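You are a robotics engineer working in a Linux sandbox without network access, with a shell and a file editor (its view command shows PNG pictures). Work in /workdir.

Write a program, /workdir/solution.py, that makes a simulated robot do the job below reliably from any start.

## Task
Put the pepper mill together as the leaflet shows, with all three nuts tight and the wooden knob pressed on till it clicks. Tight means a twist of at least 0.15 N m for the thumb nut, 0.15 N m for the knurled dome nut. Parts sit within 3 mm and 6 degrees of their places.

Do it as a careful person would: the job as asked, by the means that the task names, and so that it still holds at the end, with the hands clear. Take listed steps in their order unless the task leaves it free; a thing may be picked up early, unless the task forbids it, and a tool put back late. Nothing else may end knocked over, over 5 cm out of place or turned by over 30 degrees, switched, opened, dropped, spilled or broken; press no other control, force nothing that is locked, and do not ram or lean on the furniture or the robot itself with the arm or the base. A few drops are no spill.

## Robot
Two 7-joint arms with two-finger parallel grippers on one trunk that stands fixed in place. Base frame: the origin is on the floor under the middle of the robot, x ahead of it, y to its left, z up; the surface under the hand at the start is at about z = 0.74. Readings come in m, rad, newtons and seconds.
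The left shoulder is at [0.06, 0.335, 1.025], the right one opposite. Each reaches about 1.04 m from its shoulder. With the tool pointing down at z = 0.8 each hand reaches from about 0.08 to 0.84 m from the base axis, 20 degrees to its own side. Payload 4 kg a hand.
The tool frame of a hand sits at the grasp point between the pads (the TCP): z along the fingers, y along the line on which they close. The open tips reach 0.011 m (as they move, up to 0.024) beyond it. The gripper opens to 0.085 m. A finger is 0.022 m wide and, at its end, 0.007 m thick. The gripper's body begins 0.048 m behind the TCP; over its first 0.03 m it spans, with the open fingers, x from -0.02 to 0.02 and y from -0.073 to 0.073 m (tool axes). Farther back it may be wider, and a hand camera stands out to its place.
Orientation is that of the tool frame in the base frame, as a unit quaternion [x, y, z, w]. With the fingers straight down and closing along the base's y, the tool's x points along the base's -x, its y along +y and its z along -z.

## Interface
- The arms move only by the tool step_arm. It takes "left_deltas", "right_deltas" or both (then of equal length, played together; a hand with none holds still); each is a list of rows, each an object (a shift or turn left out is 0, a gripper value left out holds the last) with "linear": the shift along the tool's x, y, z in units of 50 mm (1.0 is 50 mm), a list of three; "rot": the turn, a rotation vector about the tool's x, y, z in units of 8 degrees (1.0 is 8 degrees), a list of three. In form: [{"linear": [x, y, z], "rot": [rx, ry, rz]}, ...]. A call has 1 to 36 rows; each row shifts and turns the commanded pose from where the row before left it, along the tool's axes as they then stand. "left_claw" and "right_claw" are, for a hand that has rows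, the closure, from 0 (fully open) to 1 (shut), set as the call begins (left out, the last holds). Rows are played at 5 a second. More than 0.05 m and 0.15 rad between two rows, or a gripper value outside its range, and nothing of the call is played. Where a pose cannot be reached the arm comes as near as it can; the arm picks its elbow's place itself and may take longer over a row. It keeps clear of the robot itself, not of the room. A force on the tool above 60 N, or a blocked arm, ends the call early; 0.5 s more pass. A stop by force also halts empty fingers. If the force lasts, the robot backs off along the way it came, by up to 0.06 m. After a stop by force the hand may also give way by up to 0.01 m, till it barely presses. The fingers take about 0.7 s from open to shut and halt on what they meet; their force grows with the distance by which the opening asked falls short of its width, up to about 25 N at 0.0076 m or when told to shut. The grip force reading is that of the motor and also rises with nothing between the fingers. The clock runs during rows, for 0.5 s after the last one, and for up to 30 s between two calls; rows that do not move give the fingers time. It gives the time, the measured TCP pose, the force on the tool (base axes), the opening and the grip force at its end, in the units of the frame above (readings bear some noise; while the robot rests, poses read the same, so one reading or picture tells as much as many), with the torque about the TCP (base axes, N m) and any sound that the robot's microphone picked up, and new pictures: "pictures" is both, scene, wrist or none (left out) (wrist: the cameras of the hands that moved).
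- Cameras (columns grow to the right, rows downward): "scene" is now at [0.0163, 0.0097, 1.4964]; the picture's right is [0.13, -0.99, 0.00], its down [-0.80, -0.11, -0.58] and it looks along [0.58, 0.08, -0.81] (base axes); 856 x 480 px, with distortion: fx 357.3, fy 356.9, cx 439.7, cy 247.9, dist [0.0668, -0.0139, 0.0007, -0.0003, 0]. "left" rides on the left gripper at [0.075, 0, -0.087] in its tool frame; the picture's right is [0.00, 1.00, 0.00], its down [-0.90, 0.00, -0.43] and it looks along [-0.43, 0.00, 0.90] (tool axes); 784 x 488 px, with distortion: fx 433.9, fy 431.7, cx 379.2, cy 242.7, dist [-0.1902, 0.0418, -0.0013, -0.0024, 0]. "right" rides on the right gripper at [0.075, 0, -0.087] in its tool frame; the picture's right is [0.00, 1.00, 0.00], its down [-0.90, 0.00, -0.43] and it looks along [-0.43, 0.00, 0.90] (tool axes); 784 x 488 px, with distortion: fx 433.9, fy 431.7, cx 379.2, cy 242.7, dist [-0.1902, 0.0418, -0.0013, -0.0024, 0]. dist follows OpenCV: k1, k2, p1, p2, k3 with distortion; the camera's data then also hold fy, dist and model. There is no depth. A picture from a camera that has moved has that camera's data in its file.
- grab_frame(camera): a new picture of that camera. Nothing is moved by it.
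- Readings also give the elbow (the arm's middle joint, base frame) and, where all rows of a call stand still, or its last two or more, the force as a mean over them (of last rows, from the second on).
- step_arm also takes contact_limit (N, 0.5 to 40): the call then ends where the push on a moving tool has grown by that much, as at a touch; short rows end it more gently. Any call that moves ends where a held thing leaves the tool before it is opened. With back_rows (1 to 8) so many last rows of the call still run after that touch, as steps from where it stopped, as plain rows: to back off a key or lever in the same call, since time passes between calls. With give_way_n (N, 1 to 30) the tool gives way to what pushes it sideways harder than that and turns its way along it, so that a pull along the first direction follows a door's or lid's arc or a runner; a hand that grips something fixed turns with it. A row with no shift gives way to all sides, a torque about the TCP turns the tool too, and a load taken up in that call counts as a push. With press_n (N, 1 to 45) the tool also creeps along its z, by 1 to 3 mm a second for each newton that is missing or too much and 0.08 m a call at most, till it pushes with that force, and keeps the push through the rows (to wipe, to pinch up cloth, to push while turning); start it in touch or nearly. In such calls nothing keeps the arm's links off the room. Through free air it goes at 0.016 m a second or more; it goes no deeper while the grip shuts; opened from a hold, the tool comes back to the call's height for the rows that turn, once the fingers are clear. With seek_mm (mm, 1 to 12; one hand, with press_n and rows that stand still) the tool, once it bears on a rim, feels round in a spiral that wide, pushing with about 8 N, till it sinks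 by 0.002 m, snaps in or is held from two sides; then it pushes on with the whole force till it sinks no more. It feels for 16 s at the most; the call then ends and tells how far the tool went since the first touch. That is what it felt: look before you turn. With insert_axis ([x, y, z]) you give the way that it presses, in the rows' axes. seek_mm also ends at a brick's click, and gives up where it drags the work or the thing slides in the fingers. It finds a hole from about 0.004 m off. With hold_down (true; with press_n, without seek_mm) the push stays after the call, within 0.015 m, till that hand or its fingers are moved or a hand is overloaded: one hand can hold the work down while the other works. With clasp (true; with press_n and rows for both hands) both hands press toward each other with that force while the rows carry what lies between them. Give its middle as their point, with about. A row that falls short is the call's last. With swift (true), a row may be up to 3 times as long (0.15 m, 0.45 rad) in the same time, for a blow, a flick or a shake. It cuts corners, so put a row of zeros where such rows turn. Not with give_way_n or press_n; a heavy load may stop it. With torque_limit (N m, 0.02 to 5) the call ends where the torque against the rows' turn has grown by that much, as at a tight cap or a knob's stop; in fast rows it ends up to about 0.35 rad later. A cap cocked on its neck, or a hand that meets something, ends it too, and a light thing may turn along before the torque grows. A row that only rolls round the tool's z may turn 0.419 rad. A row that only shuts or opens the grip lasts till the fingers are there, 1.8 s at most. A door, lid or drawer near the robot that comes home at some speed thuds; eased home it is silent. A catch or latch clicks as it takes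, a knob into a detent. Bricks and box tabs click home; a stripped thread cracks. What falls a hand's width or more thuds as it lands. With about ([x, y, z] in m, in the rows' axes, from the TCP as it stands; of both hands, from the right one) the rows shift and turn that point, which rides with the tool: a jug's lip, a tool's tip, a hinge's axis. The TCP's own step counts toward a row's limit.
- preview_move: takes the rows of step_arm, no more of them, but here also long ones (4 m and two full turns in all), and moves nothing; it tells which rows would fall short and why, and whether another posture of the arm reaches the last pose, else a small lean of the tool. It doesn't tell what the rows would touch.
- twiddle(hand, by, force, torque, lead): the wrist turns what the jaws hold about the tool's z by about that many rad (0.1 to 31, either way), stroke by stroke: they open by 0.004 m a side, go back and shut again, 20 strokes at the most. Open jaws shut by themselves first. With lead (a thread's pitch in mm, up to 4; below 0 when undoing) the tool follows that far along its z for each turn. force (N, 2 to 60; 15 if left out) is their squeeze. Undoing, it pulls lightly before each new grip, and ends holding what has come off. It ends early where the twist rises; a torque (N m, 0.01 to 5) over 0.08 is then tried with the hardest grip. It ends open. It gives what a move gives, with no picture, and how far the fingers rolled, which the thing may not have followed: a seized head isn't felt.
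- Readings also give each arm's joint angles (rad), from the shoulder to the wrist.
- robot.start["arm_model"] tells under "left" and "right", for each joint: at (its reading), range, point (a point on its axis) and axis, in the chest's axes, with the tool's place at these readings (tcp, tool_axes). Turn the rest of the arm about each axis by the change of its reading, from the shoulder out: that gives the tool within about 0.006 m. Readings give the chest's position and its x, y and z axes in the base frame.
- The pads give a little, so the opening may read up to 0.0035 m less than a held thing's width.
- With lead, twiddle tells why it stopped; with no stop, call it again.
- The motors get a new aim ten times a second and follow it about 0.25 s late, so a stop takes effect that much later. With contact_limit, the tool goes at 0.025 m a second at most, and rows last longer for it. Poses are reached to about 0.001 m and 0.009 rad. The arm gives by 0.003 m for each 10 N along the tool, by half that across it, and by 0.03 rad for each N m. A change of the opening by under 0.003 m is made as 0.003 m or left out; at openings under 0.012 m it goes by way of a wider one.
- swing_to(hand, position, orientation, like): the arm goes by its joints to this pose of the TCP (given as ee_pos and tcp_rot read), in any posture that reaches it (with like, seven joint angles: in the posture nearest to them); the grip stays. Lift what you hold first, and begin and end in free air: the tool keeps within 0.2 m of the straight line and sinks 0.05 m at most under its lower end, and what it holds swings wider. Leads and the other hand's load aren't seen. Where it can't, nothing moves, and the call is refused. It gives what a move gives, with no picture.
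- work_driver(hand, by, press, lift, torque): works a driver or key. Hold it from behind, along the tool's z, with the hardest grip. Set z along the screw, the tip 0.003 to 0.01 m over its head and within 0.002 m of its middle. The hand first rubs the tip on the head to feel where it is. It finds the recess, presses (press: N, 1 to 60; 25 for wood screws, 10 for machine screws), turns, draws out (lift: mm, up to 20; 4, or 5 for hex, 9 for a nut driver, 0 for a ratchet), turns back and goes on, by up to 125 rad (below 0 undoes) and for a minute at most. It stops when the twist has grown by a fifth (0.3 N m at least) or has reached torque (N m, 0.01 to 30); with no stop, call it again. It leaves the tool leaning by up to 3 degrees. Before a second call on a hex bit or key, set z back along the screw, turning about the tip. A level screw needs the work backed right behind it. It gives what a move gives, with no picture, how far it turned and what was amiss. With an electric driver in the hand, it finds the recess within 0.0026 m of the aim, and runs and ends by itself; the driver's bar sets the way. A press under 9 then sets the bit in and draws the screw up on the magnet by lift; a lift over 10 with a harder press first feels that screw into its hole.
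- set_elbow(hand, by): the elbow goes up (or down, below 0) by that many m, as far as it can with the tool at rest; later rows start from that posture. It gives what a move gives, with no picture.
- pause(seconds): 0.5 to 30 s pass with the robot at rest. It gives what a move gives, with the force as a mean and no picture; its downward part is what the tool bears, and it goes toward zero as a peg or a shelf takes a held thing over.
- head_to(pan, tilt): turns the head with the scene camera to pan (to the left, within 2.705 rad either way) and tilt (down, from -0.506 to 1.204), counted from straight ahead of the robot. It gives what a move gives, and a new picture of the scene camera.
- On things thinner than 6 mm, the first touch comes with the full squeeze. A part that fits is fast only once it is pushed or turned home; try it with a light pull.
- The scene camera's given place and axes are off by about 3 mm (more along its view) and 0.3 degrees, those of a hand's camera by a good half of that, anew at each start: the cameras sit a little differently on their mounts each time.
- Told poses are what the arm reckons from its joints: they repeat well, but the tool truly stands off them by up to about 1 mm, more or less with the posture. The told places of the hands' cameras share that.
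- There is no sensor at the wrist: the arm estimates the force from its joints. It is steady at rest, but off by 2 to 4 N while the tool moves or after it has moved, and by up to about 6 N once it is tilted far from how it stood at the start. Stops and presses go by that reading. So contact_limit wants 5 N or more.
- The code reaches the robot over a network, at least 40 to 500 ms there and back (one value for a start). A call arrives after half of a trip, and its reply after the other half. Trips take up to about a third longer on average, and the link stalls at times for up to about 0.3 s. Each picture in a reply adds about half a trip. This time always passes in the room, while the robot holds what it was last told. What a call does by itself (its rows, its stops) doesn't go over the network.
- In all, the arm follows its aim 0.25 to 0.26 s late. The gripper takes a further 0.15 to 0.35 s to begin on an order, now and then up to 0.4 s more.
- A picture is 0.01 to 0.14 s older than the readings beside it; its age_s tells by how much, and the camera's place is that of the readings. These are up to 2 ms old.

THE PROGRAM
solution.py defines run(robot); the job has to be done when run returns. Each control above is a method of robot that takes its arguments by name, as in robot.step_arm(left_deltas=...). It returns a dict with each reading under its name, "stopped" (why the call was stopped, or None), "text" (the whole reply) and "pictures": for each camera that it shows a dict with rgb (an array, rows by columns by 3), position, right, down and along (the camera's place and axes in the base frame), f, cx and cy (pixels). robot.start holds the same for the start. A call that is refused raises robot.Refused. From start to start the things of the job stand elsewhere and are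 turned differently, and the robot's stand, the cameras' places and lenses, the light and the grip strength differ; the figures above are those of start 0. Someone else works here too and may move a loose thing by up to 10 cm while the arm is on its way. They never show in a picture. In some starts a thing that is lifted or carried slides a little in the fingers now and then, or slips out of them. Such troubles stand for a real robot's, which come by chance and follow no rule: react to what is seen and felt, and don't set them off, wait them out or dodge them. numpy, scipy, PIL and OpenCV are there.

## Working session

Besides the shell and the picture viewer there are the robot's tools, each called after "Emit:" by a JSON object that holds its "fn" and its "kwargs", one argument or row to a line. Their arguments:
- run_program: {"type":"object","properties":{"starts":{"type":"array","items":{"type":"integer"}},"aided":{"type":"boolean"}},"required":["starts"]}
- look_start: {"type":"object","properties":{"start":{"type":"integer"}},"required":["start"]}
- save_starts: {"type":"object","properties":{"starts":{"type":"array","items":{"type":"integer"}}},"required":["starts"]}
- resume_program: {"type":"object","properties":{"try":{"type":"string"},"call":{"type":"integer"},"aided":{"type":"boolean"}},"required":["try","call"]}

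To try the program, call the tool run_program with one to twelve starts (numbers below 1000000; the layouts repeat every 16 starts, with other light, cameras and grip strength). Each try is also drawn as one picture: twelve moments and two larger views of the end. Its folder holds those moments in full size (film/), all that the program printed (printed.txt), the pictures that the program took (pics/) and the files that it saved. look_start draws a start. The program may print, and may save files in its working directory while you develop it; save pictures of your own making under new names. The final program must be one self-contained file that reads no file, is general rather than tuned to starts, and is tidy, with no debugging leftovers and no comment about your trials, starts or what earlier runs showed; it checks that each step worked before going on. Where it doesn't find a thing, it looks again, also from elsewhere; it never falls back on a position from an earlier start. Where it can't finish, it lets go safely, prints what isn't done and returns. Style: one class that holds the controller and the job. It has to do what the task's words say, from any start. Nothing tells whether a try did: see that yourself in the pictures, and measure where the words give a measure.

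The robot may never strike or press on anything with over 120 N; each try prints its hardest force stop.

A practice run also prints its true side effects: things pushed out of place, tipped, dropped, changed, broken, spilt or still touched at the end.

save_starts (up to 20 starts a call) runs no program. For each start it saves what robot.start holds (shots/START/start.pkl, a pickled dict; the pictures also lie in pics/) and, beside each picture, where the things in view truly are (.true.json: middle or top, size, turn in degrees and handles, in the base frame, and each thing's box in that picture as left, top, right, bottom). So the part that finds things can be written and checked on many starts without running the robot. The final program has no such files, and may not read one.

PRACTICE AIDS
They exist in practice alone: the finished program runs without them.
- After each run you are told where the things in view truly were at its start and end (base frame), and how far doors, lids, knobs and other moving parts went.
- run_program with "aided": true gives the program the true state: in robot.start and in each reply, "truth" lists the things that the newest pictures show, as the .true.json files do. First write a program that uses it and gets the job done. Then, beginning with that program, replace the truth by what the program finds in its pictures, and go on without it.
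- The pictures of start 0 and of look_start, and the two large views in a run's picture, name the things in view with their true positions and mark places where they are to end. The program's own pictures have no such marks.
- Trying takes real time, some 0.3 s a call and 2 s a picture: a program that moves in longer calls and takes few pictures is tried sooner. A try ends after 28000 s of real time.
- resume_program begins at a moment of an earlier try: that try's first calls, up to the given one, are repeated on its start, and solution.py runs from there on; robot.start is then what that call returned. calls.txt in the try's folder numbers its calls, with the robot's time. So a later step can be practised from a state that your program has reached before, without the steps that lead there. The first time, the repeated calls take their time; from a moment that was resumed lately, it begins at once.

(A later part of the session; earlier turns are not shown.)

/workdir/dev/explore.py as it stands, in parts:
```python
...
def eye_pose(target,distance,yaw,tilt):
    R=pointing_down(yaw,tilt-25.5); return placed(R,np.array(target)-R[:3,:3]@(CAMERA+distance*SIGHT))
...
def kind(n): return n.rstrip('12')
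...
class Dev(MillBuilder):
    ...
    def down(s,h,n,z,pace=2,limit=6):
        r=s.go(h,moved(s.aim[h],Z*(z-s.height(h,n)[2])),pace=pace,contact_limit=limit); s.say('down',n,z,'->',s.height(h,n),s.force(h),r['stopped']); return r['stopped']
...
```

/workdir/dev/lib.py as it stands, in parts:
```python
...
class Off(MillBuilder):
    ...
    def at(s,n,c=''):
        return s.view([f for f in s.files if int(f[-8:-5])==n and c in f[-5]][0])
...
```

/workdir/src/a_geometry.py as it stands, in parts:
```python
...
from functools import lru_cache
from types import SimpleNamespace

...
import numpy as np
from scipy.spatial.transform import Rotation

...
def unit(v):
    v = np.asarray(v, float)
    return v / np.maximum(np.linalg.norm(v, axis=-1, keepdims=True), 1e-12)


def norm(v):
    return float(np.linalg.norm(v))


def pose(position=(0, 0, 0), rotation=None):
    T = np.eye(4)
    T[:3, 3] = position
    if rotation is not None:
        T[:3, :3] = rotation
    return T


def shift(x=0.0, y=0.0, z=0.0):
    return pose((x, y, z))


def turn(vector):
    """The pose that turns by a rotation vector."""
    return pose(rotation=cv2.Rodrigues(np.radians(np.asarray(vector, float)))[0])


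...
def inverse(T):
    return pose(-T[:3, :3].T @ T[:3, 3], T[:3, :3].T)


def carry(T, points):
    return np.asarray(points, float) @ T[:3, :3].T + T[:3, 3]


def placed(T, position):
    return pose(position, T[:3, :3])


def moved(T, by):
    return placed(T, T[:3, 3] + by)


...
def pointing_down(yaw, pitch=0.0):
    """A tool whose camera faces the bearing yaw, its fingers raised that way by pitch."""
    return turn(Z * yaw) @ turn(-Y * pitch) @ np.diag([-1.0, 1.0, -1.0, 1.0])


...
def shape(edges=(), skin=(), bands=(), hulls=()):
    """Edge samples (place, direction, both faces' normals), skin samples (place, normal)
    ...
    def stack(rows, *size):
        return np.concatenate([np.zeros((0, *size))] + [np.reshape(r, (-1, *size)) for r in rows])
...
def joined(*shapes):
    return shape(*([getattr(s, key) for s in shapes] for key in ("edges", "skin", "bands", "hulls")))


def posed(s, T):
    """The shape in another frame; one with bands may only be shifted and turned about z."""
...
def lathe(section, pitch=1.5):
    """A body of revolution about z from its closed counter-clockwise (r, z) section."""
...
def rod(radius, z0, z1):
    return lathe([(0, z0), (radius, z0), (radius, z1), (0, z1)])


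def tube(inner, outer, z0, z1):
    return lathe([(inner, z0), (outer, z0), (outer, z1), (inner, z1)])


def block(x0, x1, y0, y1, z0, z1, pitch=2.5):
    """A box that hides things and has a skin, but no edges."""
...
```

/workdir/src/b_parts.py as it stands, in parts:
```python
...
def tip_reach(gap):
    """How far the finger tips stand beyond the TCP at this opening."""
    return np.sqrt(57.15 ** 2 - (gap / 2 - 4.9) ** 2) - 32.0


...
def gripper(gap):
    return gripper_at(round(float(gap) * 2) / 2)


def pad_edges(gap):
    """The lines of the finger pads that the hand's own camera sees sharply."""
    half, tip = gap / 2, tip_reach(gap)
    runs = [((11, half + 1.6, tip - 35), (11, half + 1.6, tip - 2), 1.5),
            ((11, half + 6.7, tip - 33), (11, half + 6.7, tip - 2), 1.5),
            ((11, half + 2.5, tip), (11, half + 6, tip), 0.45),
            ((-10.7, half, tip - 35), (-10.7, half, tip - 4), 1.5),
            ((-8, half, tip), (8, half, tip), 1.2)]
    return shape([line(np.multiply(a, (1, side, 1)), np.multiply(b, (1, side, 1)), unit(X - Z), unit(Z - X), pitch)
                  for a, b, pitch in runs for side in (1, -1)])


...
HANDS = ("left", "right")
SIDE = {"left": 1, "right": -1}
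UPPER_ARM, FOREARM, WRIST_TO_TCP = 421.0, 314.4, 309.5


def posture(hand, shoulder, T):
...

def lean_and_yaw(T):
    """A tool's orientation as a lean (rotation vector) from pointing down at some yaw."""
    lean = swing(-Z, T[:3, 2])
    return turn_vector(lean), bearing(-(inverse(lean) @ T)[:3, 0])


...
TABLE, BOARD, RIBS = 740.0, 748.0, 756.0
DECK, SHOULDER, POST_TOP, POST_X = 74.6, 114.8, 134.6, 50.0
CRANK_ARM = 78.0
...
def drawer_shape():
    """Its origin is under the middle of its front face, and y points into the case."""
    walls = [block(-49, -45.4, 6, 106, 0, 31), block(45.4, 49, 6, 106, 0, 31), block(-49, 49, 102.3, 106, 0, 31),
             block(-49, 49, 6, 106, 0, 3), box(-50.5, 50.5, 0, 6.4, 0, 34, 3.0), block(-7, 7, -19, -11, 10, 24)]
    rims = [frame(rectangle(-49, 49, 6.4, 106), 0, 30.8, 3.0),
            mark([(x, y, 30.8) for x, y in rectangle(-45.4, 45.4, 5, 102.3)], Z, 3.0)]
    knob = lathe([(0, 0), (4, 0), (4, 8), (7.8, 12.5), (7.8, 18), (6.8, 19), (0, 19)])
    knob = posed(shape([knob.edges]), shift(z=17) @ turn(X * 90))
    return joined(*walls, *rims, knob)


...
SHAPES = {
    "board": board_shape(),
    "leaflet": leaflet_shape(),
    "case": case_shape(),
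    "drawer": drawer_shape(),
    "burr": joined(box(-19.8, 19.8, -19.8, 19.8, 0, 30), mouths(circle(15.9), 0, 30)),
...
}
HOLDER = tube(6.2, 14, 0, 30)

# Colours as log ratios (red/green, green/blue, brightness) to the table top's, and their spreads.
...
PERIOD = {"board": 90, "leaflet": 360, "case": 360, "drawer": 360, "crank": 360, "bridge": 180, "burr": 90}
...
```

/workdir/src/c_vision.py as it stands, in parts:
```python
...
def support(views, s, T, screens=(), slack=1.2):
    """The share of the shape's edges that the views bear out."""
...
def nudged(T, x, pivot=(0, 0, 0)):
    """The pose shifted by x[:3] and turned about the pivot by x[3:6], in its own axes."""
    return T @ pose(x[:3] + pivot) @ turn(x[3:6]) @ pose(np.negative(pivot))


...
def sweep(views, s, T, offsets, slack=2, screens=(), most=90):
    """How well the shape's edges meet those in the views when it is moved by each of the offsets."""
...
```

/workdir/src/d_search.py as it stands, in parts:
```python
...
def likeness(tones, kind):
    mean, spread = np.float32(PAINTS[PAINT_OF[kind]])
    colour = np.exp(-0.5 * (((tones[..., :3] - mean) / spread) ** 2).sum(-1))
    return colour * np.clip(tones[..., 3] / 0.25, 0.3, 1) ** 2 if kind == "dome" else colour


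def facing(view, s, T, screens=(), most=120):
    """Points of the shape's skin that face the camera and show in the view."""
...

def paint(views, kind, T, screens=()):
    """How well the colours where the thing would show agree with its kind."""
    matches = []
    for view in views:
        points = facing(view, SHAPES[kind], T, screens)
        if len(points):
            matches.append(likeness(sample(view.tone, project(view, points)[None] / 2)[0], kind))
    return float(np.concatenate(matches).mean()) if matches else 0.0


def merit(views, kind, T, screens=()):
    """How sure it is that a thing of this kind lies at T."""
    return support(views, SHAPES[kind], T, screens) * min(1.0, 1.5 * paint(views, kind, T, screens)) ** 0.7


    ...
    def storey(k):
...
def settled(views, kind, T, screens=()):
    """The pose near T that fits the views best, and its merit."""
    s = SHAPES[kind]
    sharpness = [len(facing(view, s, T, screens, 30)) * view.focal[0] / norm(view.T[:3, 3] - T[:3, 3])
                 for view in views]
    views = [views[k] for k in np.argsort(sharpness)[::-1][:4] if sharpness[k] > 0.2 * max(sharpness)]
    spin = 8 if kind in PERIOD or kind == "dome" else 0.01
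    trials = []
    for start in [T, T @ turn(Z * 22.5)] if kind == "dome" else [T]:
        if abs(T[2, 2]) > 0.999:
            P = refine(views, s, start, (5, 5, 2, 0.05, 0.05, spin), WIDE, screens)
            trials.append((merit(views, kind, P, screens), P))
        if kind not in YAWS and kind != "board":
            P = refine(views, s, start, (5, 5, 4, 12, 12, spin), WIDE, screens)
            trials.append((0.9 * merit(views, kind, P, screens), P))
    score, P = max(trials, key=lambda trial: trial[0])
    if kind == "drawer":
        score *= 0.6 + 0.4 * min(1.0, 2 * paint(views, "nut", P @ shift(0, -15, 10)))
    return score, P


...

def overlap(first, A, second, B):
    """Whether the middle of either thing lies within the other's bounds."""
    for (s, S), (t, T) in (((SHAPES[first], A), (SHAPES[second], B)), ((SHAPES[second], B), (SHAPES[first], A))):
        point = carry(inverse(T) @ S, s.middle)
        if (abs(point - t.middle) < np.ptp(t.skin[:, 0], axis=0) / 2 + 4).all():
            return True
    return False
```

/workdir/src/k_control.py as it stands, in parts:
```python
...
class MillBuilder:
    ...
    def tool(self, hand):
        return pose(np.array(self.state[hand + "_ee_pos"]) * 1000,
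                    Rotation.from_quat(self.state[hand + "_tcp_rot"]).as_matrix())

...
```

```bash
cd /workdir; df -h . | tail -1; du -sh runs; python3 - <<'E'
p='src/b_parts.py'; s=open(p).read()
s=s.replace("block(-7, 7, -19, -11, 10, 24)]","block(-6, 6, -18, -10, 11, 23)]")
s=s.replace("knob = lathe([(0, 0), (4, 0), (4, 8), (7.8, 12.5), (7.8, 18), (6.8, 19), (0, 19)])","knob = lathe([(0, 0), (3.6, 0), (3.6, 7.5), (7.3, 11.5), (7.3, 17), (6.3, 18), (0, 18)])")
s=s.replace('''def pad_edges(gap):''','''def thinned(points, sizes):
    """One point of each voxel: the one that sticks out most, forward and sideways."""
    order = np.argsort(-points[:, 2] - np.hypot(*points.T[:2]))
    voxels = np.floor(points / np.reshape(sizes, (-1, 1)))[order]
    return points[order[np.unique(voxels, axis=0, return_index=True)[1]]]


@lru_cache(maxsize=None)
def gripper_points(gap):
    """Points of the gripper, each with the headroom that it should keep: the tips need the least."""
    points = gripper(gap).skin[:, 0]
    behind = tip_reach(gap) - points[:, 2]
    points = np.r_[thinned(points[behind < 20], 4), thinned(points[behind >= 20], 9)]
    return np.c_[points, np.minimum(8, 0.6 + 0.2 * (tip_reach(gap) - points[:, 2]))]


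def pad_edges(gap):''')
s=s.replace('''SIDE = {"left": 1, "right": -1}
''','''SIDE = {"left": 1, "right": -1}
OTHER = {"left": "right", "right": "left"}
CAMERA, SIGHT, SIGHT_ANGLE = np.array([75.0, 0, -87]), unit([-0.43, 0, 0.903]), 25.5
''')
s=s.replace('''def lean_and_yaw(T):''','''def eye_pose(target, distance, yaw, tilt):
    """The tool's pose at which its camera looks at the target toward yaw, tilt degrees off straight down."""
    R = pointing_down(yaw, tilt - SIGHT_ANGLE)
    return placed(R, target - carry(R, CAMERA + distance * SIGHT))


def lean_and_yaw(T):''')
s=s.replace('''HOLDER = tube(6.2, 14, 0, 30)
''','''HOLDER, HOLDER_PLACE = tube(6.2, 14, 0, 30), (90, 86, 8)
SHAPES["ribs"] = joined(block(-38, -30, 18, 108, 8, 16), block(26, 34, 18, 108, 8, 16))
SHAPES["peg"] = posed(rod(4.5, 8, 20), shift(75, -22))
SHAPES["holder"] = HOLDER
''')
open(p,'w').write(s)

p='src/d_search.py'; s=open(p).read()
s=s.replace('''    return colour * np.clip(tones[..., 3] / 0.25, 0.3, 1) ** 2 if kind == "dome" else colour
''','''    if kind == "dome":
        return colour * np.clip(tones[..., 3] / 0.4, 0.3, 1) ** 2
    return 0.3 + 0.7 * colour if kind == "drawer" else colour
''')
s=s.replace('''def paint(views, kind, T, screens=()):
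    """How well the colours where the thing would show agree with its kind."""
    matches = []
    for view in views:
        points = facing(view, SHAPES[kind], T, screens)
''','''def paint(views, kind, s, T, screens=()):
    """How well the colours where the shape would show agree with those of a kind."""
    matches = []
    for view in views:
        points = facing(view, s, T, screens)
''')
s=s.replace('''    return support(views, SHAPES[kind], T, screens) * min(1.0, 1.5 * paint(views, kind, T, screens)) ** 0.7
''','''    s = SHAPES[kind]
    score = support(views, s, T, screens) * min(1.0, 1.5 * paint(views, kind, s, T, screens)) ** 0.7
    if kind == "drawer":
        score *= 0.6 + 0.4 * min(1.0, 2.5 * paint(views, "nut", block(-4, 4, -18, -12, 13, 23), T, [(s, T)]))
    return score
''')
s=s.replace('''    score, P = max(trials, key=lambda trial: trial[0])
    if kind == "drawer":
        score *= 0.6 + 0.4 * min(1.0, 2 * paint(views, "nut", P @ shift(0, -15, 10)))
    return score, P
''','''    return max(trials, key=lambda trial: trial[0])
''')
i=s.index('def overlap(')
s=s[:i]+'''def overlap(first, A, second, B):
    """Whether a good part of either thing lies within the other's bounds."""
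    if "ribs" in (first, second) and {first, second} & {"bridge", "crank"}:
        return False
    for s, t, T in ((SHAPES[first], SHAPES[second], inverse(B) @ A), (SHAPES[second], SHAPES[first], inverse(A) @ B)):
        inside = abs(carry(T, s.skin[::7, 0]) - t.middle) < np.ptp(t.skin[:, 0], axis=0) / 2 + 1
        if inside.all(1).mean() > 0.12:
            return True
    return False


def regained(views, s, T, offsets, turns, pivot, screens):
    """T, or a shifted and turned pose that fits the views clearly better."""
    trials = []
    for vector in turns:
        P = pose(pivot) @ turn(vector) @ pose(-pivot) @ T
        doubt = 0.15 * np.minimum(1, np.linalg.norm(offsets, axis=1) / 5 + norm(vector) / 6)
        scores = sweep(views, s, P, offsets, 3, screens, 150) * (1 - doubt)
        trials.append((scores.max(), moved(P, offsets[scores.argmax()])))
    return max(trials, key=lambda trial: trial[0])[1]


def clutter(field, known):
    """Points over the large coloured things in the field that are none of the known ones."""
    strange = np.uint8(abs(field.storey(6)[1][..., 0]) > 0.25)
    count, labels = cv2.connectedComponents(cv2.morphologyEx(strange, cv2.MORPH_OPEN, np.ones((15, 15))))
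    found = [np.zeros((0, 3))]
    for label in range(1, count):
        i, j = np.nonzero(labels == label)
        points = np.c_[field.xs[i], field.ys[j], np.full(len(i), TABLE + 50)]
        if all(norm(points.mean(0)[:2] - carry(T, SHAPES[kind].middle)[:2]) > 60 for kind, T in known):
            found.append(points)
    return np.concatenate(found)


'''
s=s.replace('''block(-4, 4, -18, -12, 13, 23), T, [(s, T)]''','''block(-4, 4, -18.2, -12, 13, 23.2), T, [(s, T)]''')
open(p,'w').write(s)
E
cat > src/e_plan.py <<'E'
# ---------------------------------------------------------------- room to move

CORNER, TILE = np.array([100.0, -750.0]), 2.0
MARGINS, MARGIN_COSTS = (1, 2, 4, 7, 12), (50.0, 2.5, 0.8, 0.3, 0.1)


def terrain(points):
    """Height maps of the table with these points on it, grown sideways by each of the margins (in tiles)."""
    heights = np.full((560, 800), TABLE, np.float32)
    np.maximum.at(heights, tiles(points), points[:, 2])
    maps = []
    for ring in range(1, MARGINS[-1] + 1):
        heights = cv2.dilate(heights, cv2.getStructuringElement(cv2.MORPH_RECT if ring % 3 == 1 else cv2.MORPH_CROSS,
                                                                (3, 3)))
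        if ring in MARGINS:
            maps.append(heights)
    return np.stack(maps, -1)


def tiles(points):
    index = np.round((points[..., :2] - CORNER) / TILE).astype(int)
    return np.clip(index[..., 0], 0, 559), np.clip(index[..., 1], 0, 799)


def intrusion(ground, body, poses):
    """For each pose and margin, how far the body's points lack their headroom."""
    poses = np.array(poses)
    points = body[:, :3] @ poses[:, :3, :3].transpose(0, 2, 1) + poses[:, None, :3, 3]
    return (ground[tiles(points)] - (points[..., 2] - body[:, 3])[..., None]).max(1)


def crowding(ground, body, poses):
    """A cost for each pose: small where the body comes near things, and large where it would touch them."""
    return np.clip(intrusion(ground, body, poses) / (0.5, 3, 3, 3, 3), 0, 1) @ MARGIN_COSTS


# ---------------------------------------------------------------- grips and steps

# For each kind: its width between the pads; frames whose y is the way the fingers close
# and whose z is the line of touch; the ends of that line; and the greatest pitch of the tool.
GRIPS = {
    "drawer": (6.8, [shift(-24, 3.2), shift(24, 3.2)], 19, 34, 15),
    "burr": (39.8, [shift()], 17, 30, 150),
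    "shaft": (9.9, [shift()], 64, 86, 150),
    "cone": (17.6, [shift()], 27, 42, 150),
    "hopper": (4.6, [shift(0, -34.6, 23) @ turn(X * 20.5)], 2, 18, 30),
    "bridge": (23.9, [shift()], 0, 7.8, 45),
    "nut": (24.2, [shift()], 4, 13.7, 150),
    "bush": (22.8, [shift()], 8.2, 16.6, 150),
    "collar": (33.8, [shift()], 0, 7.6, 60),
    "crank": (22.0, [shift(4)], 0, 7.8, 45),
    "dome": (24.6, [shift()], 1, 12, 150),
    "knob": (30.0, [shift()], 20, 30, 150),
}
SPARE = 14.0
REVERSIBLE = ("burr", "bridge", "collar")
LYING = {"nut": 90, "bush": 90, "dome": 90, "knob": 77, "cone": 96, "shaft": 90}


@lru_cache(maxsize=None)
def grips(kind, steepest):
    """Poses of the tool in the part's frame, each with a cost; the cheapest first."""
    width, frames, low, high, limit = GRIPS[kind]
    touch, limit = np.outer(np.linspace(low, high, 20), Z), min(limit, steepest)
    yaws = (0, 180) if kind in ("drawer", "crank", "hopper") else (0,)
    rolls = (0, -5, 5, -10, 10) if kind in ("drawer", "crank", "bridge") else (0,)
    found = []
    for pitch in range(-limit, limit + 1, 15):
        R, choices = pointing_down(0, pitch), []
        for across, height in product((0, -5, 5, -9, 9) if pitch else (0,), np.arange(low - 4, high + 4.1, 1.5)):
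            tips = placed(R, height * Z + across * R[:3, 0])
            x, _, z = carry(inverse(tips), touch).T
            covered = ((abs(x) < 9) & (z < -1.5) & (z > -34)).mean()
            if covered * (high - low) > 3.5 and abs(across) <= abs(pitch) / 3 and z.min() > -30:
                cost = 1.6 * (1 - covered) + abs(pitch) / 40 + abs(across) / 30 + abs(z.max() + 3) / 30
                choices.append((cost, tips))
        for (cost, tips), F, yaw, roll in product(choices, frames, yaws, rolls):
            G = F @ turn(Z * yaw) @ tips @ turn(X * roll) @ shift(z=-tip_reach(width))
            found.append((cost + abs(roll) / 8, G))
    return sorted(found, key=lambda entry: entry[0])


def fingers(kind):
    """The gripper's points as it stands open round a part, its tips as far out as when shut on it."""
    width = GRIPS[kind][0]
    return gripper_points(width + SPARE) + (0, 0, tip_reach(width) - tip_reach(width + SPARE), 0)


def spins(kind):
    """The turns about its z that leave a part as it is."""
    return [turn(Z * a) for a in range(0, 360, PERIOD.get(kind, 15))]


def flipped(kind, T):
    return nudged(T, np.array([0, 0, 0, 180, 0, 0]), SHAPES[kind].middle)


def way_out(T):
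    """The steepest direction in which the fingers slide off what lies between them."""
    return unit(Z - T[2, 1] * T[:3, 1])


def step(kind, seat, ledges=(), deep=None, on_shaft=False):
    """A part's seat in the case's frame, the heights at which it may catch on its way down,
    and the height that it has to get below."""
    return SimpleNamespace(kind=kind, seat=seat, ledges=ledges, on_shaft=on_shaft, deep=deep or seat[2, 3] + 3.5)


SHAFT_TIP, SQUARE_TOP, SQUARE_FOOT, PIN_TOP = 158.7, 147.3, 139.4, 165.6
STEPS = {
    "drawer": step("drawer", shift(0, -57, 8)),
    "outer burr": step("burr", shift(z=58), (DECK,)),
    "shaft": step("shaft", shift(z=50), (88, 64)),
    "cone burr": step("cone", shift(z=64), (SHAFT_TIP, SQUARE_TOP, SQUARE_FOOT, 88), on_shaft=True),
    "hopper": step("hopper", shift(z=DECK), (SHAFT_TIP, 95, 88)),
    "bridge": step("bridge", shift(z=SHOULDER), (SHAFT_TIP, POST_TOP)),
    "left thumb nut": step("nut", shift(-POST_X, 0, 122.8), (POST_TOP,), POST_TOP - 2.3),
    "right thumb nut": step("nut", shift(POST_X, 0, 122.8), (POST_TOP,), POST_TOP - 2.3),
    "bush": step("bush", shift(z=114.8), (SHAFT_TIP, SQUARE_TOP, SQUARE_FOOT, 122.8), on_shaft=True),
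    "collar": step("collar", shift(z=131.6), (SHAFT_TIP, SQUARE_TOP, SQUARE_FOOT), on_shaft=True),
    "crank": step("crank", shift(z=139.6), (SHAFT_TIP, SQUARE_TOP), on_shaft=True),
    "dome nut": step("dome", shift(z=147.6), (SHAFT_TIP,), SHAFT_TIP - 2.3, on_shaft=True),
    "knob": step("knob", shift(CRANK_ARM, 0, 147.6), (PIN_TOP,), PIN_TOP - 6),
}
DRAWER_OUT, DRAWER_HALF_IN = shift(0, -176, 10), shift(0, -101, 10)
MOVING = ("shaft", "crank", "knob")


@lru_cache(maxsize=None)
def mill_shape(names):
    """The case with these parts at their seats; those that sit loosely only hide things."""
    pieces = [SHAPES["case"]]
    for name in names:
        s = posed(SHAPES[STEPS[name].kind], STEPS[name].seat)
        firm = STEPS[name].kind in ("burr", "bridge", "nut")
        pieces.append(s if firm else shape(skin=[s.skin], bands=[s.bands], hulls=[s.hulls]))
    return joined(*pieces)


E
sed -i 's/^from types import SimpleNamespace/from itertools import product\nfrom types import SimpleNamespace/; s/^from scipy.spatial.transform import Rotation/from scipy.spatial import cKDTree\nfrom scipy.spatial.transform import Rotation/' src/a_geometry.py
cat > /tmp/x.py <<'E'
from lib import *
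print(len(gripper_points(38.)))
for k in GRIPS:
    g=grips(k,60); print(k,len(g),len(grips(k,150)),[(round(c,2),carry(G,(0,0,tip_reach(GRIPS[k][0]))).round(1).tolist()) for c,G in g[:3]])
E
dev/py /tmp/x.py
```

```text
/dev/vda        252G  2.2G   79G   3% /
722M	runs
1876
drawer 1400 1400 [(np.float64(0.02), [-24.0, 3.2, 16.5]), (np.float64(0.02), [-24.0, 3.2, 16.5]), (np.float64(0.02), [24.0, 3.2, 16.5])]
burr 223 431 [(np.float64(0.02), [0.0, 0.0, 14.5]), (np.float64(0.03), [0.0, 0.0, 13.0]), (np.float64(0.15), [0.0, 0.0, 16.0])]
shaft 381 759 [(np.float64(0.02), [0.0, 0.0, 61.5]), (np.float64(0.03), [0.0, 0.0, 60.0]), (np.float64(0.15), [0.0, 0.0, 63.0])]
cone 270 540 [(np.float64(0.02), [0.0, 0.0, 24.5]), (np.float64(0.03), [0.0, 0.0, 23.0]), (np.float64(0.15), [0.0, 0.0, 26.0])]
hopper 314 314 [(np.float64(0.02), [0.0, -34.4, 22.5]), (np.float64(0.02), [0.0, -34.4, 22.5]), (np.float64(0.03), [0.0, -33.9, 21.1])]
bridge 535 535 [(np.float64(0.02), [0.0, 0.0, -2.5]), (np.float64(0.03), [0.0, 0.0, -4.0]), (np.float64(0.23), [0.0, 0.0, -1.0])]
nut 156 274 [(np.float64(0.02), [0.0, 0.0, 1.5]), (np.float64(0.03), [0.0, 0.0, 0.0]), (np.float64(0.15), [0.0, 0.0, 3.0])]
bush 129 247 [(np.float64(0.02), [0.0, 0.0, 5.7]), (np.float64(0.03), [0.0, 0.0, 4.2]), (np.float64(0.23), [0.0, 0.0, 7.2])]
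collar 123 123 [(np.float64(0.02), [0.0, 0.0, -2.5]), (np.float64(0.03), [0.0, 0.0, -4.0]), (np.float64(0.23), [0.0, 0.0, -1.0])]
crank 1070 1070 [(np.float64(0.02), [4.0, 0.0, -2.5]), (np.float64(0.02), [4.0, 0.0, -2.5]), (np.float64(0.03), [4.0, 0.0, -4.0])]
dome 185 337 [(np.float64(0.02), [0.0, 0.0, -1.5]), (np.float64(0.03), [0.0, 0.0, -3.0]), (np.float64(0.15), [0.0, 0.0, 0.0])]
knob 156 302 [(np.float64(0.02), [0.0, 0.0, 17.5]), (np.float64(0.03), [0.0, 0.0, 16.0]), (np.float64(0.15), [0.0, 0.0, 19.0])]
```

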